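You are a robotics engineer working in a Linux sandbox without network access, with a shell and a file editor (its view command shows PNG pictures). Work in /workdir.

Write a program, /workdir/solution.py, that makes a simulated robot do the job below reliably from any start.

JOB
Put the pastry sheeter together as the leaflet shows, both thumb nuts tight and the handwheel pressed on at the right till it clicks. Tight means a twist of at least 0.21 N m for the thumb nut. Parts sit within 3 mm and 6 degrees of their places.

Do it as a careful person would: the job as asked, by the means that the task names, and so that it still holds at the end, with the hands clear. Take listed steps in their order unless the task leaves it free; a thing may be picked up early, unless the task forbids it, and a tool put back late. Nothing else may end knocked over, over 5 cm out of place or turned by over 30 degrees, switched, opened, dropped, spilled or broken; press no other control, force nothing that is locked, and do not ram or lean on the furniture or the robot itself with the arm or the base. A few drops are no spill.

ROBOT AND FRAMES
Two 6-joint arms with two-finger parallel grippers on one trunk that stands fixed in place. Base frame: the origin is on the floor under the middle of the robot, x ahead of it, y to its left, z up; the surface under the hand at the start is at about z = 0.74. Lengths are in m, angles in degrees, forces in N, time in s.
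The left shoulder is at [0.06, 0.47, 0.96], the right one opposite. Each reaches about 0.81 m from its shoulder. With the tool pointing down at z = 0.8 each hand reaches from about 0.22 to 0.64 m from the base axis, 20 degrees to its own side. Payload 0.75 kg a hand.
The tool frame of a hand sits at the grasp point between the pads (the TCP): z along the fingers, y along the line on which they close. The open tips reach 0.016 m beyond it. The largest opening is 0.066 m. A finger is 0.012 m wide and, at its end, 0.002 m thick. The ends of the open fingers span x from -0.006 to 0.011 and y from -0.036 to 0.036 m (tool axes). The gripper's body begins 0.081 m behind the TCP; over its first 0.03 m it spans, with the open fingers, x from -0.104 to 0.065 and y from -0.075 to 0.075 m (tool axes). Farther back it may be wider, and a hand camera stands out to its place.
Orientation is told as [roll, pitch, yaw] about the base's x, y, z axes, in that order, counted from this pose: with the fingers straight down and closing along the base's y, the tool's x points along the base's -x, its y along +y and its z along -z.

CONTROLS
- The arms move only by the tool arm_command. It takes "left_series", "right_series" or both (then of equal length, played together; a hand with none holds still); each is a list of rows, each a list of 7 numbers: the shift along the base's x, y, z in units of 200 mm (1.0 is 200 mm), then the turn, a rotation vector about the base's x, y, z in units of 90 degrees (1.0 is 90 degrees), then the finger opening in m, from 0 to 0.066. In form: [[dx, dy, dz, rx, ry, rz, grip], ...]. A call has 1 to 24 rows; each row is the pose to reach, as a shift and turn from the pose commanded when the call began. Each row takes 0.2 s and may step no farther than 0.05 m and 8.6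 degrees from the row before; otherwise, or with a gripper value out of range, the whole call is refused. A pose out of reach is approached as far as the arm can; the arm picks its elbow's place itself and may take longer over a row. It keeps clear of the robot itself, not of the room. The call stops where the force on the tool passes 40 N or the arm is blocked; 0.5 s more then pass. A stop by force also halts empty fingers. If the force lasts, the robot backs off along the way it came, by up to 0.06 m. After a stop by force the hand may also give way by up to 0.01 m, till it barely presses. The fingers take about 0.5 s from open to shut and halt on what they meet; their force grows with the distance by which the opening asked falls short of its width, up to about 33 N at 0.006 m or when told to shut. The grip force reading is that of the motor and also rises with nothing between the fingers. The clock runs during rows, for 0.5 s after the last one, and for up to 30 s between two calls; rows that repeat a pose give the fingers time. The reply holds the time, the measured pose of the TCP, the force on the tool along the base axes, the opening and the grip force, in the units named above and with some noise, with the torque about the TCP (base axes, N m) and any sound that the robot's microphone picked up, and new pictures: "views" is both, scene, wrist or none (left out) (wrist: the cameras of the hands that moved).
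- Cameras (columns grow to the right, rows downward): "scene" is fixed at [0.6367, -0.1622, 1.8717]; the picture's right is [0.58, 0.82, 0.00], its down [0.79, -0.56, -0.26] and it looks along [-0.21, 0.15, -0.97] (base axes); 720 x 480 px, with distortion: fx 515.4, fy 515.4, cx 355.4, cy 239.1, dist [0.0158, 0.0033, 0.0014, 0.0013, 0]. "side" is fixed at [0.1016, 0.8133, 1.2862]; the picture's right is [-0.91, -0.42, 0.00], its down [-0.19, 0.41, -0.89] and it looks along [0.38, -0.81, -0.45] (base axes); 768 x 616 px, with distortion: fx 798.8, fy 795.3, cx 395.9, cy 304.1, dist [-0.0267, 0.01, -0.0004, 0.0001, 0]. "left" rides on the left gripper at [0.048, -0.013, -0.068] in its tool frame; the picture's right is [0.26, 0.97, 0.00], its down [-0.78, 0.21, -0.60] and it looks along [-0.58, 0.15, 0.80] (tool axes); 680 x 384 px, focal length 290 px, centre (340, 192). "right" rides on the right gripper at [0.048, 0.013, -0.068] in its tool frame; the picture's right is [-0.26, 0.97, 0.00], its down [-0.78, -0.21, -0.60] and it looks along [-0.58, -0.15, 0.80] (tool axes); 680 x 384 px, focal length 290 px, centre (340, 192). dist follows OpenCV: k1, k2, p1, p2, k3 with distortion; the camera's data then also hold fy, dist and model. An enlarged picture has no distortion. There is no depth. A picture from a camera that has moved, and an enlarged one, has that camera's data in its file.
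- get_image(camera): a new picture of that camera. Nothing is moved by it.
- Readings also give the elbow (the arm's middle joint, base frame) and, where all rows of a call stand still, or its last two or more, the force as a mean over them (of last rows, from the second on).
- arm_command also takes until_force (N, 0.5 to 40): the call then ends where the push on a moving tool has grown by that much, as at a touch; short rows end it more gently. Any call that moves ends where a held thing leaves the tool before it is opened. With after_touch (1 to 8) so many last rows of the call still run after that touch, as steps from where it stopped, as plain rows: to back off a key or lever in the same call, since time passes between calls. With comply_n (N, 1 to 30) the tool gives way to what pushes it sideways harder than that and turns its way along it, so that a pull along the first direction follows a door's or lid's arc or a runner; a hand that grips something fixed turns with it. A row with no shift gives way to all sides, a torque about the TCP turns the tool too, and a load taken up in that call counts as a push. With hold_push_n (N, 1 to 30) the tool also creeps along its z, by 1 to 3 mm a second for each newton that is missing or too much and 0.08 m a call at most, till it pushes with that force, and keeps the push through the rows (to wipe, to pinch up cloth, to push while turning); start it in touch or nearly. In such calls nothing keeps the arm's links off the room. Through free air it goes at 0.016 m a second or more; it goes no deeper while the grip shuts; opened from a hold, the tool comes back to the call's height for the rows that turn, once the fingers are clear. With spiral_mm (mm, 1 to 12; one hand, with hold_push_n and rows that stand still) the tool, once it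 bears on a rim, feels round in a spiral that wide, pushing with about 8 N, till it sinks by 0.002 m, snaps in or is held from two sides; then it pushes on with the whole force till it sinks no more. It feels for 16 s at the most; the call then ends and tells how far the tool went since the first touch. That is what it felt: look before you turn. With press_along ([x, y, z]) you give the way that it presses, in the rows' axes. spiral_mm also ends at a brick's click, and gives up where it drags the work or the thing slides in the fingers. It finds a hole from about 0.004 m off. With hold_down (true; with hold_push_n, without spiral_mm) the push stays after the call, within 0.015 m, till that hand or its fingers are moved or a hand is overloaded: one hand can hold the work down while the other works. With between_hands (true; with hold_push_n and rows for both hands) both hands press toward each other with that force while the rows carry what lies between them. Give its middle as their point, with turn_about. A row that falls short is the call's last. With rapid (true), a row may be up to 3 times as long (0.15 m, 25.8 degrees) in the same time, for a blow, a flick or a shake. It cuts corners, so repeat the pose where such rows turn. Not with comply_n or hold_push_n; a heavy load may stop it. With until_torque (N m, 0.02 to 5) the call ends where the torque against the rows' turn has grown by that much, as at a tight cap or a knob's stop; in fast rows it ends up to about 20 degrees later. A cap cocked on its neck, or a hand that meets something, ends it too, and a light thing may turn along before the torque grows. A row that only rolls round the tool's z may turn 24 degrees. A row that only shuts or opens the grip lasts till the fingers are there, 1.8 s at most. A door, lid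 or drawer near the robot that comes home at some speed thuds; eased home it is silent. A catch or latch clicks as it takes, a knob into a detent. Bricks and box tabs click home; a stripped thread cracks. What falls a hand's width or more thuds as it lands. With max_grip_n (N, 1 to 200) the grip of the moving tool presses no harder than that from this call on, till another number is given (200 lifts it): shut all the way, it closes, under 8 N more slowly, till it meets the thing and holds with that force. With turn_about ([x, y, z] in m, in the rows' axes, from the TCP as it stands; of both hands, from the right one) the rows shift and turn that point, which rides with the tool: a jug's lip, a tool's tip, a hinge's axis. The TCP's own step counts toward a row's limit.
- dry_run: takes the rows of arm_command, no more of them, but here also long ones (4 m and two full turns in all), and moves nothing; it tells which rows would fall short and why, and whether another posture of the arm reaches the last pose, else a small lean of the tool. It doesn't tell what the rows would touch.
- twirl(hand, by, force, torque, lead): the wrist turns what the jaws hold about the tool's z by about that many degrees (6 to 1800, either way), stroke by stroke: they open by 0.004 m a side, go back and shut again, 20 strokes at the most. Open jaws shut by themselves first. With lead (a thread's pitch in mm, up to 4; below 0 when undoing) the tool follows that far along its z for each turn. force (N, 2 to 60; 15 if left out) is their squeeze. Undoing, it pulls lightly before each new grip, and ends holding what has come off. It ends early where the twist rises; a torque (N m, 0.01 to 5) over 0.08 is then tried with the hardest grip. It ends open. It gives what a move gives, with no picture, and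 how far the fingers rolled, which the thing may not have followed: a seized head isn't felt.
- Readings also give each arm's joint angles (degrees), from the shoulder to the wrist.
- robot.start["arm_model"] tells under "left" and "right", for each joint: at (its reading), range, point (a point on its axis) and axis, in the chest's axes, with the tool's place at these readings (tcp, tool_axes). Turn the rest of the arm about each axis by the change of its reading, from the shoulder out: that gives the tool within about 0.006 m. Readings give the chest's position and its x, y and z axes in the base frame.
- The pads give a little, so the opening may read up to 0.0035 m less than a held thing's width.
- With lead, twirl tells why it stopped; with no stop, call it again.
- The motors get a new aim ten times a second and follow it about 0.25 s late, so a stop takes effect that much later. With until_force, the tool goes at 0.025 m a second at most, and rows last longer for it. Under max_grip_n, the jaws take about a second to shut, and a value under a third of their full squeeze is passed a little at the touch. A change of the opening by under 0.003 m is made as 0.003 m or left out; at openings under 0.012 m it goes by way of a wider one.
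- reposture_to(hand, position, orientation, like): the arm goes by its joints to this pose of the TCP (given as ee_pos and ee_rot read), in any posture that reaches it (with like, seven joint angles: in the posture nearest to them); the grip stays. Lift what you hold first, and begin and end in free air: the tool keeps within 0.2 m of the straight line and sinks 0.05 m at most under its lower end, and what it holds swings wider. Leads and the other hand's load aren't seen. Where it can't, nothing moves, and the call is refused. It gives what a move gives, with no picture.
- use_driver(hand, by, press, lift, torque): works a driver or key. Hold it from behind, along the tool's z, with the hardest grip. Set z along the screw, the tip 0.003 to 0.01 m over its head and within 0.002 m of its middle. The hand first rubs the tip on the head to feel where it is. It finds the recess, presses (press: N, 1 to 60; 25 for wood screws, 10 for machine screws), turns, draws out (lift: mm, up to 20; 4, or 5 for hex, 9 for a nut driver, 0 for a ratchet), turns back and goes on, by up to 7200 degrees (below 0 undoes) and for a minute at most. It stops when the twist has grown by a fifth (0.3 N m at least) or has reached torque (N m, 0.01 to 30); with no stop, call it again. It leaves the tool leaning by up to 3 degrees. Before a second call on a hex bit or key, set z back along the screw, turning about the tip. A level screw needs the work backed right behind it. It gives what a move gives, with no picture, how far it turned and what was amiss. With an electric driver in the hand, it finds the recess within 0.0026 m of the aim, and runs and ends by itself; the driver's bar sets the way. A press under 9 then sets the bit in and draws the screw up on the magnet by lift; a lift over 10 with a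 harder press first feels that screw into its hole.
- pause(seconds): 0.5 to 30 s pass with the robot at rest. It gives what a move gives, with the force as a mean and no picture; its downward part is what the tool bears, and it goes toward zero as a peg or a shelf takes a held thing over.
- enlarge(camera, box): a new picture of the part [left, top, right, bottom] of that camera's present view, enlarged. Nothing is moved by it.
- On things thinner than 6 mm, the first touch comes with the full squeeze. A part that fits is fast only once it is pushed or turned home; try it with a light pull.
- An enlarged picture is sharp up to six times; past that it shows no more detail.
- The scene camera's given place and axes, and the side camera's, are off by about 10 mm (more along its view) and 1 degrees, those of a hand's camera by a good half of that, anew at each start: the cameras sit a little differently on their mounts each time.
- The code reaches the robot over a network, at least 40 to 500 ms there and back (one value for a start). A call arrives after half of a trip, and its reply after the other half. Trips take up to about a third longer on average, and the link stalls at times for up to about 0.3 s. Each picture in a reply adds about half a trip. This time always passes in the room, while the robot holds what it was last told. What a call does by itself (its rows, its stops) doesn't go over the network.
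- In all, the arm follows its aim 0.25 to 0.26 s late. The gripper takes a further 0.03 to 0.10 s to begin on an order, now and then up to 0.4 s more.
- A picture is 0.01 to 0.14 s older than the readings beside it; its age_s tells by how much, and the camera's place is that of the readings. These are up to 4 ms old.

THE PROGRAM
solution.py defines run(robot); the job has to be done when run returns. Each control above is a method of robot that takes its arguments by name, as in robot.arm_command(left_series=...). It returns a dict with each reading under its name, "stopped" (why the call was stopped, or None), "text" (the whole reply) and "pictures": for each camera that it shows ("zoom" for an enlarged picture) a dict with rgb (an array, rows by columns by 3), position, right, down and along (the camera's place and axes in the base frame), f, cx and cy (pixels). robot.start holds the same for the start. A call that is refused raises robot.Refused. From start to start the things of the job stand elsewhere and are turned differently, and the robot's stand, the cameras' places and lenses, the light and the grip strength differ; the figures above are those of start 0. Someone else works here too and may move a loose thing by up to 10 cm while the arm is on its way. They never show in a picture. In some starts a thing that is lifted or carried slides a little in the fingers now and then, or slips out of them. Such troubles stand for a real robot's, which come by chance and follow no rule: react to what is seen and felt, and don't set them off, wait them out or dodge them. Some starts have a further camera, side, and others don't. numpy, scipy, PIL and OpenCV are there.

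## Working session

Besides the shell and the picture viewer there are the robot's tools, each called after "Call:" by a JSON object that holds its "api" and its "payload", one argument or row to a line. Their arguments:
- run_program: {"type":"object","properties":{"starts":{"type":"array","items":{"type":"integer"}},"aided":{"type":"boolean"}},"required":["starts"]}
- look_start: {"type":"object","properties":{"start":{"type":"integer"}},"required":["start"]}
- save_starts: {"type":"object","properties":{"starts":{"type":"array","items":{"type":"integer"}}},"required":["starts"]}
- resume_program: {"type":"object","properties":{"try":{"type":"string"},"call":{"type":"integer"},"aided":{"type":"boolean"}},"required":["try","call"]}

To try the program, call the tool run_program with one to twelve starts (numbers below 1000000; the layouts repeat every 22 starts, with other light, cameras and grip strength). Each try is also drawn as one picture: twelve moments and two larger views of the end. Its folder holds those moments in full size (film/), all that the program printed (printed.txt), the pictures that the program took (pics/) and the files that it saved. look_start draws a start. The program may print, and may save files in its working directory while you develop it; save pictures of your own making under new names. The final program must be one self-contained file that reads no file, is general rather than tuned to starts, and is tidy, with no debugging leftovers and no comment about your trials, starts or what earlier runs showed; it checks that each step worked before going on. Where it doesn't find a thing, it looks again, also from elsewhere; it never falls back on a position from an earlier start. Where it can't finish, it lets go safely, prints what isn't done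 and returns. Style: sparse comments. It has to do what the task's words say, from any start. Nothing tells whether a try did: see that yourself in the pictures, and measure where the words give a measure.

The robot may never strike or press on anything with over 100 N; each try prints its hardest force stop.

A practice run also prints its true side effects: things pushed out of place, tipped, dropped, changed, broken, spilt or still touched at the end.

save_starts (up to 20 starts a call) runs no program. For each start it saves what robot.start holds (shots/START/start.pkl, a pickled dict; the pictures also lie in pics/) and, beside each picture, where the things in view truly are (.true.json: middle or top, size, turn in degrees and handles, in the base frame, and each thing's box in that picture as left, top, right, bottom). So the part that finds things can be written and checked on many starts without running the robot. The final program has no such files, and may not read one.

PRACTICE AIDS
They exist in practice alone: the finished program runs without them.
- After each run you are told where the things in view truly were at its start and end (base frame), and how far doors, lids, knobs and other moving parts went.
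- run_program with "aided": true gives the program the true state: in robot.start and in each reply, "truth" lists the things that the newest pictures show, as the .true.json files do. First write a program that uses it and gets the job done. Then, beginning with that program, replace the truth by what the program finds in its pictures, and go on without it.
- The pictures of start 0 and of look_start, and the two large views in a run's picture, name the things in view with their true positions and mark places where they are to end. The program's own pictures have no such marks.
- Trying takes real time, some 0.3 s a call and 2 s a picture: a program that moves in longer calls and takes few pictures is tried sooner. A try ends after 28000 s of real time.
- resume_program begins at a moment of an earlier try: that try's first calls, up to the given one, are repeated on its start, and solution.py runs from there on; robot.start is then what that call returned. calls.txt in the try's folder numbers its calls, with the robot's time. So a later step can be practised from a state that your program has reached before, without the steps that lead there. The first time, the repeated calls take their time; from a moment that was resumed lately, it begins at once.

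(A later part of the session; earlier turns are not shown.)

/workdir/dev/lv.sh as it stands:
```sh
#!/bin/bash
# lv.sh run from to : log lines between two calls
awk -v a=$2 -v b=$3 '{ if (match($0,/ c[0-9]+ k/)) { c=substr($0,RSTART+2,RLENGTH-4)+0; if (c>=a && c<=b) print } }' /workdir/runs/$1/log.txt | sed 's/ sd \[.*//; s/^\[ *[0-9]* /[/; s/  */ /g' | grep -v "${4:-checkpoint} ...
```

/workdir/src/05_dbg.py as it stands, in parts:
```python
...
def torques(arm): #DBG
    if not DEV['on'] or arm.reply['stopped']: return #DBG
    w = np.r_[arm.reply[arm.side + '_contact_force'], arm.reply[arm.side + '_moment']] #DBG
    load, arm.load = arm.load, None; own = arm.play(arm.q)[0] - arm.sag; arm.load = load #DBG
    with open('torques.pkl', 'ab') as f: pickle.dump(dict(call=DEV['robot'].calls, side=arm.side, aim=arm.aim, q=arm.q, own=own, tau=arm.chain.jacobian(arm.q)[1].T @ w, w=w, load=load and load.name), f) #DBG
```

```bash
cd /workdir && cat src/60_arm.py
```

```text
# ---------------------------------------------------------------- one arm

class Trouble(Exception):
    """A step did not go as planned."""


class Arm:
    """Moves the tool to world poses, making up for the sag and dead band of each joint."""

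    BAND = np.array([0.19, 0.5, 0.41, 0.15, 0.22, 0.2]) * DEG
    JITTER = np.array([0.1, 0.15, 0.22, 0.15, 0.19, 0.19]) * DEG
    DROOP = np.array([0, 0.185, 0.102, 0.75, 0.4, 0]) * DEG
    YIELD = np.array([0.37, 0.15, 0.2, 0.7, 0.6, 1.5]) * DEG
    STALL, STICKS, LIFTS = 13.0, 12.05, 11.6
    PARKED = np.array([-30, -40, 130, 0, 65, 0]) * DEG

    def __init__(self, robot, side, base):
        start = robot.start
        self.robot, self.side, self.chain = robot, side, Chain(start, side)
        self.nominal = inv(read_pose(start, side)) @ camera_pose(start['pictures'][side])
        self.model = Calibration(self.chain, base, self.nominal)
        self.view, self.heard = View(start['pictures'][side]), []
        self._read(start)
        self.aim, self.grip = self.q.copy(), WIDE
        self.sag, self.band = np.zeros((2, 6))
        self.unsure = np.array([np.eye(2) * (0.5 * j) ** 2 for j in self.JITTER])
        self.fix, self.load, self.width, self.adrift = np.eye(4), None, 0, True

    def _read(self, reply):
        q = np.array(reply[self.side + '_joint angles'])[JOINTS] * DEG
        finer = self.chain.solve(read_pose(reply, self.side), q)
        self.q = q if finer is None or np.abs(finer - q).max() > 2 * DEG else finer
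        self.opening, self.reply = reply[self.side + '_opening'], reply
        self.heard += [line for line in reply.get('text', '').splitlines() if line.startswith('heard')]

    @property
    def clicked(self):
        return any(word in line for line in self.heard for word in ('snap', 'click'))

    @property
    def tool(self):
        return self.fix @ self.model.tool(self.q)

    @property
    def parked(self):
        return np.abs(self.q - self.PARKED).max() < 8 * DEG

    @property
    def weight(self):
        return self.load.kind.weight if self.load else 0.0

    @property
    def shoulder(self):
        return apply(self.model.base, self.chain.points[1])

    def burden(self, qs, weight):
        """The torque on the shoulder in each posture, with that weight in the hand."""
        qs = np.atleast_2d(qs) + self.model.bias
        wrist, tool = np.moveaxis(self.chain.carry(qs, np.outer((-0.2, 0), Z)) - self.chain.points[1], 1, 0)[..., :2]
        return (2.65 * np.sin(qs[:, 1] + 11 * DEG) + 9.6 * norm(wrist, axis=1)
                + (2.9 + weight) * (tool * unit(wrist)).sum(1))

    def postures(self, poses, weight=0.0):
        """Readings for many tool poses, and the cost of working in each; inf where it can't."""
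        q, bend = self.chain.postures(inv(self.fix @ self.model.base) @ poses)
        q = q - self.model.bias
        reserve = self.STALL - self.burden(q, max(weight, self.weight))
        strain = np.array([(55 - bend / DEG) / 20, (30 - q[:, 4] / DEG) / 12, (np.abs(q[:, 3]) / DEG - 70) / 30,
                           (20 - self.chain.slack(q) / DEG) / 10, (bend / DEG - 115) / 10, (26 - bend / DEG) / 5,
                           (2.4 - reserve) / 0.6, (1.15 - reserve) / 0.15])
        able = (bend > 10 * DEG) & (q[:, 4] > 10 * DEG) & (np.abs(q[:, 3]) < 125 * DEG) \
            & (self.chain.slack(q) > 4 * DEG) & (reserve > 0.2)
        near = able & (apply(inv(self.model.base), poses[:, :3, 3])[:, 0] < 0.34)
        if near.any():
            able[near] = ~self.barred(q[near])
        return q, np.where(able, (np.maximum(strain, 0) ** 2).sum(0), np.inf)

    def barred(self, qs):
        """Which postures the robot refuses for bringing the hand too close to its trunk."""
        points = self.chain.carry(qs, OPEN_HAND)
        return ((points[..., 0] < 0.182) & (np.abs(points[..., 1]) < 0.604) & (points[..., 2] < 0.834)).any(1)

    def forearm(self, T):
        """Points under the forearm when the tool is at T."""
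        wrist, shoulder = apply(T, -0.2 * Z), self.shoulder
        beside = 0.03 * unit(np.cross(Z, shoulder - wrist))
        line = wrist + np.outer(np.arange(0, 0.3, 0.012), unit(shoulder - wrist)) - 0.035 * Z
        return np.vstack([line - beside, line, line + beside])

    def outline(self, T, opening):
        """Points all over the hand, its load and the forearm."""
        points = [apply(T, hand_points(opening)), self.forearm(T)]
        if self.load:
            points.append(apply(T @ self.load.T, self.load.kind.skin))
        return np.vstack(points)

    def send(self, aims, grips, **options):
        """Plays commanded joint angles and openings, a row each."""
        aims, grips = list(aims), list(grips)
        while aims:
            origin, steps = self.chain.forward(self.aim)[0], [np.zeros(6)]
            while len(steps) <= min(len(aims), 24) and norm(steps[-1][3:]) < 150 * DEG:
                k = len(steps) - 1
                step = offset(self.chain.forward(aims[k])[0], origin)
                if norm((step - steps[k])[3:]) < 8.5 * DEG and norm((step - steps[k])[:3]) < 0.049:
                    steps.append(step)
                else:
                    aims.insert(k, (aims[k] + (aims[k - 1] if k else self.aim)) / 2)
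                    grips.insert(k, grips[k])
            rows = [[*map(float, s[:3] / 0.2), *map(float, s[3:] / (90 * DEG)), float(np.clip(g, 0, WIDE))]
                    for s, g in zip(steps[1:], grips)]
            self._read(self.robot.arm_command(**{self.side + '_series': rows}, **options))
            self.aim, self.grip = aims[len(rows) - 1], grips[len(rows) - 1]
            aims, grips = aims[len(rows):], grips[len(rows):]
            torques(self) #DBG
            if self.reply['stopped']:
                self.aim = self.q.copy()
                raise Trouble(f'the {self.side} arm was stopped: {self.reply["stopped"]}')

    def synchronise(self):
        """Makes the robot's commanded pose known again; rows are steps from it."""
        aim = self.q - self.play(self.q)[0] + self.sag
        T = self.chain.forward(aim)[0]
        angles = Rotation.from_matrix(T[:3, :3] @ DOWN).as_euler('xyz', degrees=True)
        try:
            self._read(self.robot.reposture_to(hand=self.side, position=T[:3, 3].tolist(),
                                               orientation=angles.tolist(), like=np.insert(aim / DEG, 2, 0).tolist()))
        except self.robot.Refused:
            return
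        self.aim, self.sag, self.adrift = aim, np.zeros(6), False

    def play(self, q):
        """How far the joints hang from their commands in this posture, and their dead bands."""
        T, points, axes = self.chain.forward(q)

        def torque(place, weight, joints):
            return (axes * np.cross(place - points, -weight * Z)).sum(1) * (np.arange(6) < joints)

        own = (torque(0.35 * points[1] + 0.65 * points[2], 7.7, 2) + torque((points[2] + points[4]) / 2, 7.3, 3)
               + torque(apply(T, -0.135 * Z), 8.8, 5))
        load = torque(apply(T @ self.load.T, self.load.shape.centre), self.load.kind.weight, 6) if self.load else 0
        drag = 0.08 * DEG * np.abs(own + load) * (np.arange(6) == 1)
        return self.sag + self.DROOP * own + self.YIELD * load, self.band + self.BAND + drag

    def leads(self, path, pace):
        """The commands that pull the joints along a path of readings, and the way each last moved."""
        aims, ways = [self.aim], None
        for a, b in zip(path, path[1:]):
            way = np.sign(b - a) * (np.abs(b - a) > 0.35 * self.JITTER)
            if ways is None or (way != ways).any():
                sag, band = self.play(a)
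                aims += self._divide(aims[-1], a - sag + 0.8 * way * band, 0.04)
            sag, band = self.play(b)
            aims += self._divide(aims[-1], b - sag + way * band, pace)
            ways = way
        return aims[1:], ways

    def _divide(self, a, b, pace):
        poses = [self.chain.forward(q)[0] for q in np.linspace(a, b, 5)]
        steps = np.array([offset(B, A) for A, B in zip(poses, poses[1:])])
        rows = 4 * max(norm(steps[:, :3], axis=1).max() / pace, norm(steps[:, 3:], axis=1).max() / (7.8 * DEG))
        # Near its limit the shoulder lifts only slowly.
        reserve = self.STALL - self.burden(np.linspace(a, b, 5), self.weight).max()
        if reserve < 2.6:
            rows = max(rows, (a[1] - b[1]) / (0.45 * DEG * max(reserve, 0.7)))
        return list(np.linspace(a, b, int(rows) + 2)[1:])

    def follow(self, path, pace, grip=None, free=True):
        """Goes through the readings in path; a free move, with no contact, teaches the friction model."""
        before, last = self.q, path[-2] if len(path) > 1 else self.q
        aims, ways = self.leads([self.q, *path], pace)
        aims += aims[-1:] * 2 * (pace > 0.015)
        self.send(aims, [self.grip if grip is None else grip] * len(aims))
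        moves(self, before, path, aims, ways, free) #DBG
        if free:
            self._learn(ways * ((path[-1] - last) * ways > 2 * self.JITTER), np.abs(self.q - before).max())

    def stroke(self, path, opening):
        """Opens, goes back along a close-set path of readings, grips and follows it."""
        aims, grips = [], []
        for leg, grip in ((path[::-1], opening), (path, 0)):
            rows = [aims[-1] if aims else self.aim]
            for a, b in zip(leg, leg[1:]):
                sag, band = self.play(b)
                rows.append(b - sag + np.sign(b - a) * band)
            aims += rows + rows[-1:] * (grip > 0)
            grips += [grip] * (len(aims) - len(grips))
        self.send(aims, grips)

    def press(self, T, force):
        """Bears on something with the fingertips while the tool stays at T: each joint is led by its share."""
        q = self.trace([T])[-1]
        tool, points, axes = self.chain.forward(q + self.model.bias)
        torque = (axes * np.cross(apply(tool, TIP) - points, force @ self.model.base[:3, :3])).sum(1)
        aims = self._divide(self.aim, q - self.play(q)[0] + self.YIELD * torque, 0.01)
        self.send(aims + aims[-1:], [self.grip] * (len(aims) + 1))
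        log('  press', force, 'torque', torque, 'lead', (self.aim - self.q + self.play(q)[0]) / DEG, 'off', offset(self.tool, T) / UNITS) #DBG

    def wrench(self, point):
        """The force on the tool and its torque about a world point; both include the joints' friction."""
        R = self.model.base[:3, :3]
        force = R @ self.reply[self.side + '_contact_force']
        return force, R @ self.reply[self.side + '_moment'] + np.cross(self.tool[:3, 3] - point, force)

    def _learn(self, ways, travel):
        self.unsure += (min(travel / (60 * DEG), 1) * 0.25 + 0.05) ** 2 * self.JITTER[:, None, None] ** 2 * np.eye(2)
        sag, band = self.play(self.q)
        surprises = self.q - self.aim - sag + ways * band
        if (np.abs(surprises) > 5 * self.JITTER + band * (ways == 0)).any():
            log('  adrift', surprises / DEG) #DBG
            self.adrift = True
        if np.abs(surprises).max() > 4 * DEG:
            self.synchronise()
            raise Trouble(f'the {self.side} arm fell short')
        surprises = np.clip(surprises, -3 * self.JITTER, 3 * self.JITTER)
        for i in np.flatnonzero(ways):
            h = np.array([1, -ways[i]])
            gain = self.unsure[i] @ h / (h @ self.unsure[i] @ h + self.JITTER[i] ** 2)
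            self.sag[i] += gain[0] * surprises[i]
            self.band[i] = np.clip(self.band[i] + gain[1] * surprises[i], -0.5 * self.BAND[i], self.BAND[i])
            self.unsure[i] -= np.outer(gain, h @ self.unsure[i])

    def readings(self, T, near):
        q = self.model.joints(inv(self.fix) @ T, near)
        if q is None or self.chain.slack(q) < 2 * DEG or np.abs(q - near).max() > 40 * DEG:
            raise Trouble(f'the {self.side} arm cannot go straight there')
        return q

    def trace(self, poses):
        """Readings along straight lines from the tool through the poses."""
        path, last = [self.q], self.tool
        for T in poses:
            step = offset(T, last)
            count = int(max(norm(step[:3]) / 0.02, norm(step[3:]) / (7 * DEG))) + 1
            for share in np.arange(1, count + 1) / count:
                path.append(self.spare_shoulder(self.readings(moved(last, step * share), path[-1]), path[-1]))
            last = T
        return path[1:]

    def spare_shoulder(self, q, near):
        """Where the shoulder cannot lift, the other joints do and the tool leans a little."""
        rise = near[1] - q[1]
        if rise <= 0 or self.burden(near, self.weight) < self.STICKS:
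            return q
        J = self.chain.jacobian((q + near) / 2)[1] * np.repeat([1, 0.02], 3)[:, None]
        return q + np.insert(np.linalg.lstsq(np.delete(J, 1, 1), -rise * J[:, 1], rcond=None)[0], 1, rise)

    def line(self, *poses, pace=0.011, grip=None, free=True):
        self.follow(self.trace(poses), pace, grip, free)

    def reach(self, T, tolerance, tries=3, grip=None):
        """Goes straight to T through free air and corrects until it is within tolerance."""
        for _ in range(tries):
            error = offset(T, self.tool)
            if norm(error[:3]) + 0.03 * norm(error[3:]) < tolerance and grip in (None, self.grip):
                break
            self.line(T, grip=grip)
        return norm(offset(T, self.tool)[:3])

    def tuck(self, terrain):
        """Draws the load in by the elbow and the wrist alone, so that the shoulder can lift it."""
        steps = np.array([(0, 0, -elbow, -roll * self.q[3] / DEG, pitch, roll * self.q[3] / DEG) for elbow in range(0, 40, 3)
                          for roll in (0, 0.5, 1) for pitch in range(0, 80, 8)]) * DEG
        steps = steps[(self.chain.slack(self.q + steps) > 6 * DEG) & ~self.barred(self.q + steps)]
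        excess = np.maximum(self.burden(self.q + steps, self.weight) - self.LIFTS + 0.4, 0)
        for step in steps[np.argsort(norm(steps, axis=1) + 5 * excess)]:
            path = [self.q + step * [0, 0, 0.2, 0, 0, 0], self.q + step]
            if all(terrain.clearance(self.outline(self.model.tool(q), self.opening)) > 2 for q in np.linspace(*path, 8)):
                return self.follow(path, 0.02, free=False)
        if self.burden(self.q, self.weight) > self.STICKS:
            raise Trouble(f'the {self.side} arm cannot lift its load')

    def travel(self, goal, terrain, grip=None):
        """Swings to the readings goal, rising at the shoulder as far as the obstacles ask."""
        self.fix = np.eye(4)
        if self.burden(self.q, self.weight) > self.LIFTS and np.abs(goal - self.q).max() > 10 * DEG:
            self.tuck(terrain)
        opening = max(self.opening, grip or 0)
        up = -np.eye(6)[1] * DEG
        count = int(np.abs(goal - self.q).max() / (2.5 * DEG)) + 3
        shares, lifts = np.linspace(0, 1, count), np.zeros(count)
        for k, share in enumerate(shares):
            q = self.q + share * (goal - self.q)
            spare = min(0.012, 0.02 * np.abs(goal - self.q).max() * min(share, 1 - share) / (6 * DEG) - 0.008)
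            while (terrain.headroom(self.outline(self.model.tool(q), opening))[-1] < spare
                   or share > 0 and self.barred(q[None])[0]):
                q, lifts[k] = q + 1.5 * up, lifts[k] + 1.5
                if lifts[k] > 60:
                    raise Trouble(f'no free way for the {self.side} arm')
        lifts = np.maximum(lifts, np.maximum(np.r_[lifts[1:], 0], np.r_[0, lifts[:-1]]))
        ramps = np.array([(a, b) for a in range(0, 64, 1) for b in range(0, 64, 1)])
        fits = (ramps[:, :1] + np.outer(ramps[:, 1] - ramps[:, 0], shares) >= lifts).all(1)
        uphill = 1000 * (self.burden(goal, self.weight)[0] > self.LIFTS)
        first, last = min(ramps[fits], key=lambda r: r @ r + uphill * max((self.q - goal)[1] / DEG - r[0] + r[1], 0))
        path = [self.q + first * up] * (2 if first else 0) + [goal + last * up] * (2 if last else 0)
        self.follow(path + [goal], 0.04, grip)
        if self.adrift:
            self.synchronise()

    def go(self, T, terrain, grip=None):
        self.fix = np.eye(4)
        q, cost = self.postures(T[None])
        if np.isinf(cost[0]):
            raise Trouble(f'out of reach for the {self.side} arm')
        self.travel(self.model.joints(T, q[0]) if cost[0] < 1 else q[0], terrain, grip)

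    def above(self, T, terrain, margin=-1):
        """The tool's pose T, raised until the hand and its load are clear by that margin."""
        return moved(T, Z * max(0.002 - terrain.headroom(self.outline(T, self.opening))[margin], 0))

    def hover(self, T, terrain):
        """Goes as far above T as clears the obstacles, or as far as the arm reaches."""
        self.fix = np.eye(4)
        poses = np.linspace(self.above(T, terrain), T, 8)
        self.go(poses[np.isfinite(self.postures(poses)[1]).argmax()], terrain)

    def spans(self, width):
        return max(width - 4.5 * MM, 0.8 * MM) < self.opening < width + 2.5 * MM

        self.send([self.aim] * 2, [opening] * 2)

    def take(self, load, width):
        """Notes what the fingers hold: a part with its pose in the tool's frame, or None."""
        self.load, self.width = load, width
        self.unsure[:, 0, 0] += (0.4 * self.JITTER) ** 2

    def load_box(self):
        """World points of the held part, as far as it is near the fingers."""
        points = apply(self.load.T, self.load.kind.skin)
        return apply(self.tool, points[norm(points - TIP, axis=1) < 0.06])

    def riders(self):
        back = inv(self.model.mount)
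        bodies = [Body(finger_shape(self.opening), back, 'fingers', 1.5 * MM)]
        return bodies + ([Body(self.load.shape, back @ self.load.T, 'load', 1.5 * MM)] if self.load else [])

    def links(self):
        """The hand and the forearm, for what they hide from other cameras."""
        elbow, wrist = apply(self.model.base, self.chain.forward(self.q + self.model.bias)[1][2::2])
        return [Body(finger_shape(self.opening), self.tool, 'fingers', 2 * MM), Body(PALM, self.tool, 'palm', 2 * MM),
                Body(FOREARM, pose(wrist, swing(Z, elbow - wrist)), 'forearm', 7 * MM)]

    def shoot(self, *targets):
        """A picture from the hand, and a closer one of each group of world points."""
        picture = self.robot.get_image(camera=self.side)['pictures'][self.side]
        q = self.chain.solve(camera_pose(picture) @ inv(self.nominal), self.q)
        self.q = self.q if q is None else q
        shot = Shot(self.tool @ self.model.mount, [View(picture)], self.riders())
        for points in targets:
            shot.views += close_up(self.robot, self.side, shot, points)
        return shot

    def sight(self, shot, landmarks, others, fresh=False):
        """Finds the camera among the landmarks and corrects the arm's model; returns the points seen."""
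        shot.T = self.tool @ self.model.mount
        doubt = self.model.doubt(self.q)
        slopes = lever(shot.T, np.zeros(3))[:3]
        wrong = np.sqrt(np.linalg.eigvalsh(slopes @ doubt @ slopes.T)[-1])
        prior = np.linalg.inv(doubt * 1.5 + np.diag(np.repeat([1.0 * MM, 0.3 * DEG], 3) ** 2))
        if wrong > 2 * MM or fresh:
            located = search(shot, [shot], landmarks, others, prior, np.clip(wrong / 6, 1.5 * MM, 4 * MM))
        else:
            located = fit(shot, [shot], landmarks, others, 2.5 * MM, prior)
        for spread in (20, 7, 30, 12) if fresh else (7,):
            if located.score < (0.66 if fresh else 0.55) and located.count > 300:
                again = search(shot, [shot], landmarks, others, stiffness(spread * MM, spread * DEG / 7), (1 + spread / 8) * MM)
                log(f'  again {spread}: {located.score:.2f} -> {again.score:.2f}') #DBG
                located = again if again.score > located.score + 0.05 else located
                shot.T = located.T
        log(f'  sight {self.side} wrong {wrong/MM:.1f} score {located.score:.2f} n {located.count}', #DBG
            offset(shot.T, self.model.camera(self.q)) / UNITS) #DBG
        keep('sight', shot, landmarks, others) #DBG
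        if located.score < (0.5 if fresh else 0.4) or located.count < 40:
            shot.T = self.tool @ self.model.mount
            return 0
        if not self.load:
            self.model.learn(self.q, located)
        self.fix = shot.T @ inv(self.model.camera(self.q))
        return located.count


def close_up(robot, camera, shot, points):
    """An enlarged view that shows the world points, unless it would show hardly more detail."""
    wide = shot.views[0]
    uv = np.clip(wide.project(apply(inv(shot.T), points)), 0, wide.size)
    share = max(((np.ptp(uv, axis=0) + 24) / wide.size).max(), 0.2)
    if share > 0.7:
        return []
    half = share * wide.size / 2
    centre = np.clip((uv.min(0) + uv.max(0)) / 2, half, wide.size - half)
    box = [int(round(v)) for v in (*(centre - half), *(centre + half))]
    return [View(robot.enlarge(camera=camera, box=box)['pictures']['zoom'])]
```

```bash
cd /workdir && dev/lv.sh 035_start138 585 625 'XXXX' 200; sed -n 600,665p runs/035_start138/calls.txt | cut -c1-160
```

```text
[c586 k208] sight right wrong 0.5 score 0.62 n 28 [-0.25 -0.32 0.16 0. 0.11 0.15]
[c586 k209] inspect left thumb nut 0.75 n 749 [ 0.38 0.32 8.16 -0.12 0.17 0. ]
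[c586 k210] checkpoint 586
[c586 k210] == left thumb nut
[c587 k210] sheeter 0.52 -> 0.62 n 65 [-1.22 -0.31 0. -0. -0. 0.65]
[c587 k211] stroke left 8.0 n 11 tilt 0 cam up False
[c592 k211] sight left wrong 0.5 score 0.04 n 2 [ 0.25 -0.16 0. -0.04 -0.07 0.07]
[c593 k212] adrift [-0.33 -0.67 1.47 0.13 -0.85 -0.29]
[c625 k212] ! arm_command stopped in row 24 (left hand): the force on the tool passed its limit at 40 N (the readings are from after the stop); the commanded pose is now the measured one []
[c625 k212] TROUBLE the left arm was stopped: stopped in row 24 (left hand): the force on the tool passed its limit at 40 N (the readings are from after the stop); the commanded pose is now the measur
[c625 k212] checkpoint 625
[c625 k212] == left thumb nut
600 1004.0 s arm_command
601 1009.7 s arm_command
602 1015.3 s arm_command
603 1021.1 s arm_command
604 1027.1 s arm_command
605 1032.7 s arm_command
606 1038.5 s arm_command
607 1044.2 s arm_command
608 1050.0 s arm_command
609 1055.9 s arm_command
610 1061.7 s arm_command
611 1067.6 s arm_command
612 1073.5 s arm_command
613 1079.2 s arm_command
614 1085.0 s arm_command
615 1090.9 s arm_command
616 1096.6 s arm_command
617 1102.2 s arm_command
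618 1108.0 s arm_command
619 1113.6 s arm_command
620 1119.5 s arm_command
621 1125.3 s arm_command
622 1130.9 s arm_command
623 1136.7 s arm_command
624 1142.5 s arm_command
625 1148.0 s arm_command
626 1150.0 s arm_command
627 1151.4 s arm_command
628 1151.4 s enlarge
629 1154.0 s arm_command
630 1154.8 s reposture_to
631 1154.9 s get_image
632 1157.1 s arm_command
633 1158.1 s arm_command
634 1163.7 s arm_command
635 1169.3 s arm_command
636 1175.5 s arm_command
637 1177.0 s arm_command
638 1178.4 s arm_command
639 1178.5 s enlarge
640 1180.6 s arm_command
641 1181.3 s reposture_to
642 1181.4 s get_image
643 1183.6 s arm_command
644 1189.2 s arm_command
645 1195.0 s arm_command
646 1200.9 s arm_command
647 1206.6 s arm_command
648 1208.2 s arm_command
649 1209.6 s arm_command
650 1209.6 s enlarge
651 1212.0 s arm_command
652 1212.8 s reposture_to
653 1212.9 s get_image
654 1214.9 s arm_command
655 1215.9 s arm_command
656 1216.9 s arm_command
657 1222.4 s arm_command
658 1228.2 s arm_command
659 1234.1 s arm_command
660 1239.9 s arm_command
661 1245.7 s arm_command
662 1251.5 s arm_command
663 1252.7 s arm_command
664 1258.2 s arm_command
665 1259.2 s arm_command
```

```bash
cd /workdir && cat > dev/t_w.py <<'E'
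import pickle, sys, numpy as np
np.set_printoptions(suppress=True, precision=2, linewidth=190)
def load(run):
    out=[]
    with open(f'/workdir/runs/{run}/torques.pkl','rb') as f:
        while True:
            try: out.append(pickle.load(f))
            except EOFError: return out
if __name__=='__main__':
    run,a,b=sys.argv[1],int(sys.argv[2]),int(sys.argv[3])
    step=int(sys.argv[4]) if len(sys.argv)>4 else 1
    for d in [d for d in load(run) if a<=d['call']<=b][::step]:
        print(d['call'], d['side'][0], 'w', d['w'], 'q', np.degrees(d['q']).round(1), 'lead', np.degrees(d['aim']-d['q']+d['own']).round(1))
E
python3 dev/t_w.py 035_start138 592 624 3; python3 dev/t_w.py 035_start138 622 680
```

```text
593 l w [ 2.9  -1.8   4.    0.1   0.15 -0.03] q [  47.5   38.9   57.2   -1.9   83.9 -158.2] lead [ 0.2  1.8 -0.8 -0.   0.7  0.2]
596 l w [  5.7   -7.4  -10.4   -0.1   -0.18   0.07] q [  47.3   39.6   55.7   -1.5   84.3 -158.2] lead [-0.3 -1.5  0.5 -0.2  0.4 -0.4]
599 l w [  7.9  -10.6   -9.2   -0.17  -0.14   0.02] q [  47.3   39.7   55.7   -1.7   84.2 -158. ] lead [-0.3 -1.6  0.7 -0.   0.3 -0.6]
602 l w [ 10.5  -14.7    0.2   -0.09   0.1    0.04] q [  47.4   39.8   55.8   -1.7   84.2 -157.8] lead [-0.3 -1.6  0.7  0.   0.2 -0.7]
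605 l w [ 15.4  -17.2   -0.3    0.27   0.     0.06] q [  47.3   39.8   55.8   -1.6   84.1 -158.1] lead [-0.3 -1.7  0.8 -0.1  0.2 -0.5]
608 l w [ 13.4  -14.6   -0.6    0.03   0.21   0.04] q [  47.4   39.6   56.5   -1.6   83.6 -157.8] lead [-0.3 -1.4  0.2 -0.1  0.5 -0.7]
611 l w [ 14.1  -18.1   -2.5    0.2    0.02   0.04] q [  47.3   39.8   56.4   -1.6   83.5 -158. ] lead [-0.2 -1.6  0.5 -0.1  0.6 -0.5]
614 l w [ 14.7  -18.1   -0.4    0.23  -0.03   0.06] q [  47.2   39.8   56.3   -1.5   83.5 -158. ] lead [-0.2 -1.6  0.6 -0.2  0.4 -0.5]
617 l w [ 6.1  -9.5  -5.1   0.07 -0.38  0.03] q [  47.4   39.5   57.2   -1.6   83.1 -158.1] lead [-0.3 -1.3 -0.1 -0.1  0.7 -0.5]
620 l w [  7.8  -10.    -2.5   -0.1   -0.12   0.04] q [  47.3   39.7   56.9   -1.6   83.1 -158. ] lead [-0.3 -1.4  0.3 -0.1  0.5 -0.5]
623 l w [ 14.4  -17.1   -0.5    0.08   0.18   0.04] q [  47.3   39.6   57.2   -1.6   82.7 -157.8] lead [-0.2 -1.3  0.1 -0.1  0.8 -0.7]
622 l w [ 14.2  -17.6   -0.2    0.32  -0.03   0.01] q [  47.3   39.9   56.8   -1.7   83.  -158. ] lead [-0.3 -1.6  0.4 -0.   0.6 -0.5]
623 l w [ 14.4  -17.1   -0.5    0.08   0.18   0.04] q [  47.3   39.6   57.2   -1.6   82.7 -157.8] lead [-0.2 -1.3  0.1 -0.1  0.8 -0.7]
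624 l w [  8.   -10.9   -2.8    0.02  -0.07   0.35] q [  47.3   39.7   57.2   -1.6   83.  -157.1] lead [-0.3 -1.4  0.1 -0.1  0.4 -1.4]
626 l w [-1.3   1.6  -0.3  -0.1  -0.05  0.  ] q [  46.9   40.2   56.3   -2.4   81.  -142.5] lead [-0.   1.6  0.4  0.2  0.  -0.2]
627 l w [-2.    0.8  -4.8  -0.07 -0.16 -0.02] q [  46.8   39.3   51.4   -2.3   86.1 -141.8] lead [-0.1 -1.   1.4 -0.  -1.3 -0.8]
629 l w [ 0.5   1.5  -5.   -0.12 -0.15  0.02] q [  47.4   38.3   48.2   -1.3   92.6 -157. ] lead [ 0.2 -0.9  1.3 -0.4 -1.  -1.2]
632 l w [ 0.7  -1.3   2.1   0.09  0.13  0.04] q [  47.5   39.5   56.9   -1.8   83.5 -157.9] lead [ 0.1  1.3  0.8 -0.2 -0.4 -0.2]
633 l w [ 7.2  -7.7   1.9   0.15  0.09  0.  ] q [  47.6   39.5   57.5   -1.8   83.  -157.8] lead [ 0.2 -0.   0.3 -0.1 -0.1  0.3]
634 l w [ 21.   -23.5   -6.5    0.13  -0.14   0.73] q [  47.    39.7   57.    -1.9   80.9 -155. ] lead [ 0.2 -1.6  0.8  0.1  2.  -3. ]
635 l w [ 20.5  -23.7   -0.5    0.22   0.02   0.39] q [  47.2   39.8   57.    -1.9   81.7 -156.3] lead [-0.  -1.6  0.8  0.1  1.2 -1.8]
637 l w [ 0.    1.3   0.   -0.06 -0.07  0.03] q [  47.1   39.8   56.9   -2.1   80.8 -154.1] lead [-0.   1.6  0.4  0.2  0.1 -0.1]
638 l w [-0.2   0.9  -4.1  -0.13 -0.19 -0.01] q [  47.1   38.7   52.9   -2.    84.7 -154.4] lead [ 0.  -0.6  0.8 -0.1 -0.5  0.3]
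640 l w [-7.8   9.   -4.9  -0.11 -0.13  0.01] q [  47.6   38.6   48.6   -1.8   91.9 -158.1] lead [ 0.2  1.5  1.1 -0.1 -0.6  0. ]
643 l w [ 2.1  -1.8   3.9   0.13  0.14 -0.01] q [  47.6   39.4   57.4   -2.    83.1 -157.6] lead [-0.1  1.4  0.4  0.1 -0.1  0.1]
644 l w [  9.8  -11.6  -13.1   -0.11  -0.31   0.45] q [  47.2   39.6   57.3   -1.9   81.6 -156.2] lead [-0.  -1.5  0.5  0.1  1.4 -1.8]
645 l w [ 20.1  -23.6   -0.5    0.17   0.     0.35] q [  47.2   39.8   56.9   -1.9   81.9 -156.3] lead [-0.  -1.6  0.8  0.1  1.1 -1.7]
646 l w [ 6.3  -6.1  -0.8  -0.18 -0.22  0.13] q [  47.5   39.4   57.6   -1.9   82.6 -157. ] lead [-0.3 -1.3  0.2  0.1  0.4 -1. ]
648 l w [-0.3   0.6  -0.9  -0.12 -0.07  0.  ] q [  46.9   39.8   57.    -2.2   80.5 -147.4] lead [ 0.   1.7  0.3  0.1  0.1 -0.5]
649 l w [-1.7   1.   -3.5  -0.08 -0.16  0.  ] q [  47.    38.3   53.8   -2.2   84.4 -146.6] lead [-0.  -0.4  0.1 -0.  -0.4 -0.8]
651 l w [-8.6   9.1  -4.5  -0.07 -0.15  0.03] q [  47.5   38.4   49.1   -1.7   92.  -157. ] lead [ 0.3  1.7  0.6 -0.2 -0.7 -1. ]
654 l w [ 2.2  -2.4   2.9   0.15  0.16  0.03] q [  47.5   39.8   56.3   -2.    83.8 -157.9] lead [ 0.   1.   1.4 -0.  -0.9 -0.2]
655 l w [ 10.2  -11.4    0.4    0.11   0.15  -0.05] q [  47.5   39.7   56.7   -1.8   83.6 -157.7] lead [ 0.  -1.5  1.2 -0.1 -0.7  0.2]
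656 l w [ 10.3  -11.4    0.2    0.13   0.16   0.03] q [  47.5   39.3   57.4   -1.8   82.8 -157.9] lead [ 0.  -1.2  0.6 -0.1 -0.1 -0.2]
657 l w [ 21.7  -24.1   -6.     0.02  -0.22   0.64] q [  47.    39.6   57.3   -1.9   80.7 -155.3] lead [ 0.2 -1.5  0.6  0.1  2.1 -2.8]
658 l w [ 19.4  -22.7   -4.5    0.13   0.     0.35] q [  47.2   39.7   57.1   -1.9   81.9 -156.3] lead [-0.  -1.7  0.8  0.1  0.9 -1.8]
659 l w [ 16.1  -17.7   -3.8   -0.07  -0.06   0.37] q [  47.2   39.4   57.5   -1.8   81.5 -156.4] lead [ 0.  -1.4  0.4 -0.   1.3 -1.7]
660 l w [ 21.2  -23.2   -0.7    0.13   0.05   0.32] q [  47.2   39.5   57.6   -1.8   81.3 -156.5] lead [ 0.  -1.4  0.3 -0.   1.5 -1.6]
661 l w [ 20.4  -23.3   -1.2    0.18   0.04   0.34] q [  47.2   39.7   57.1   -1.9   81.9 -156.7] lead [-0.  -1.6  0.8  0.1  0.9 -1.4]
662 l w [ 17.4  -20.3   -7.3    0.26  -0.01   0.37] q [  47.2   39.6   57.3   -1.8   81.7 -156.4] lead [-0.  -1.6  0.6 -0.   1.1 -1.7]
663 l w [ 7.8  -7.8  -2.5  -0.14 -0.1   0.02] q [  47.    39.4   57.4   -1.7   82.8 -158. ] lead [ 0.2 -1.3  0.6 -0.1  0.  -0.1]
664 l w [-8.8   9.7  -1.6  -0.16 -0.16 -0.03] q [ 47.7  39.4  55.7  -2.1  83.8 -82.6] lead [ 0.1  0.9 -0.   0.2 -0.1  0.4]
665 l w [-8.7   9.4  -2.8  -0.12 -0.18 -0.04] q [ 47.7  39.4  55.6  -2.   84.  -82.5] lead [ 0.1  0.9  0.1  0.1 -0.3  0.3]
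666 l w [ 1.4  -1.2   3.    0.09  0.06  0.06] q [ 47.9  40.3  55.9  -2.   83.8 -86.6] lead [ 0.2  1.3  0.7  0.1 -0.3 -0.3]
667 l w [ 7.9  -9.2   0.    0.03 -0.02  0.  ] q [ 47.5  40.   56.2  -2.1  83.7 -90.4] lead [-0.1 -1.2  0.4  0.1 -0.1 -0.5]
668 l w [-9.1   8.8  -1.   -0.1  -0.11  0.02] q [ 47.8  40.4  56.1  -1.8  83.8 -94.4] lead [ 0.2  1.   0.3 -0.1 -0.3 -0.4]
669 l w [0.4  2.   3.3  0.05 0.05 0.06] q [ 47.9  40.5  56.   -1.9  83.9 -94.7] lead [ 0.1  0.9  0.4  0.1 -0.4 -0.2]
670 l w [ 4.7  -7.2  -0.6  -0.07 -0.16  0.22] q [ 47.8  40.4  56.1  -1.7  83.9 -97.8] lead [-0.4 -1.8  0.7 -0.2 -0.6 -1.1]
671 l w [ 11.   -13.2    0.3    0.11   0.24   0.08] q [  47.8   40.1   56.7   -2.    83.4 -102.4] lead [-0.4 -1.5  0.2 -0.1 -0.1 -0.5]
672 l w [ 2.5  -4.7  -5.3   0.1   0.15  0.21] q [  47.7   40.1   56.8   -2.    83.3 -105.6] lead [-0.3 -1.5 -0.5  0.   0.3 -1.3]
673 l w [ 5.6  -6.9  -5.    0.24  0.15  0.37] q [  47.7   40.    56.8   -2.    83.3 -108.8] lead [-0.3 -1.5 -0.4  0.1  0.2 -2.1]
674 l w [  9.3  -10.    -1.1    0.01  -0.01   0.49] q [  47.7   39.8   57.2   -2.    82.9 -112.6] lead [ 0.  -1.4 -0.3  0.1  0.6 -2.3]
675 l w [ -7.2    7.5  -10.9   -0.18  -0.18   0.3 ] q [  47.7   39.9   57.    -1.9   83.3 -117.1] lead [-0.  -0.1 -0.4  0.1  0.2 -1.8]
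676 l w [ 1.8  -1.9  -4.2  -0.04  0.05  0.37] q [  47.6   39.9   57.    -1.9   83.3 -121.2] lead [ 0.  -1.5 -0.3 -0.   0.2 -1.7]
677 l w [ 4.5  -4.7  -2.9  -0.15 -0.14  0.21] q [  47.6   39.9   56.9   -2.    83.4 -125.8] lead [ 0.  -1.6  0.2  0.  -0.2 -1.1]
678 l w [ 10.6  -12.    -0.5    0.15   0.11   0.14] q [  47.6   39.7   57.2   -2.    83.1 -130.4] lead [ 0.  -1.5  0.3  0.  -0.1 -0.6]
679 l w [ 9.   -8.4  -0.4  -0.04  0.05  0.01] q [  47.6   39.5   57.3   -1.9   83.1 -130.8] lead [ 0.  -1.2  0.3 -0.  -0.1 -0.1]
680 l w [-3.7   4.7  -4.8  -0.14 -0.13  0.02] q [  47.6   38.7   50.3   -2.    90.8 -130.7] lead [-0.   0.  -0.7  0.1  0.5 -0.1]
```

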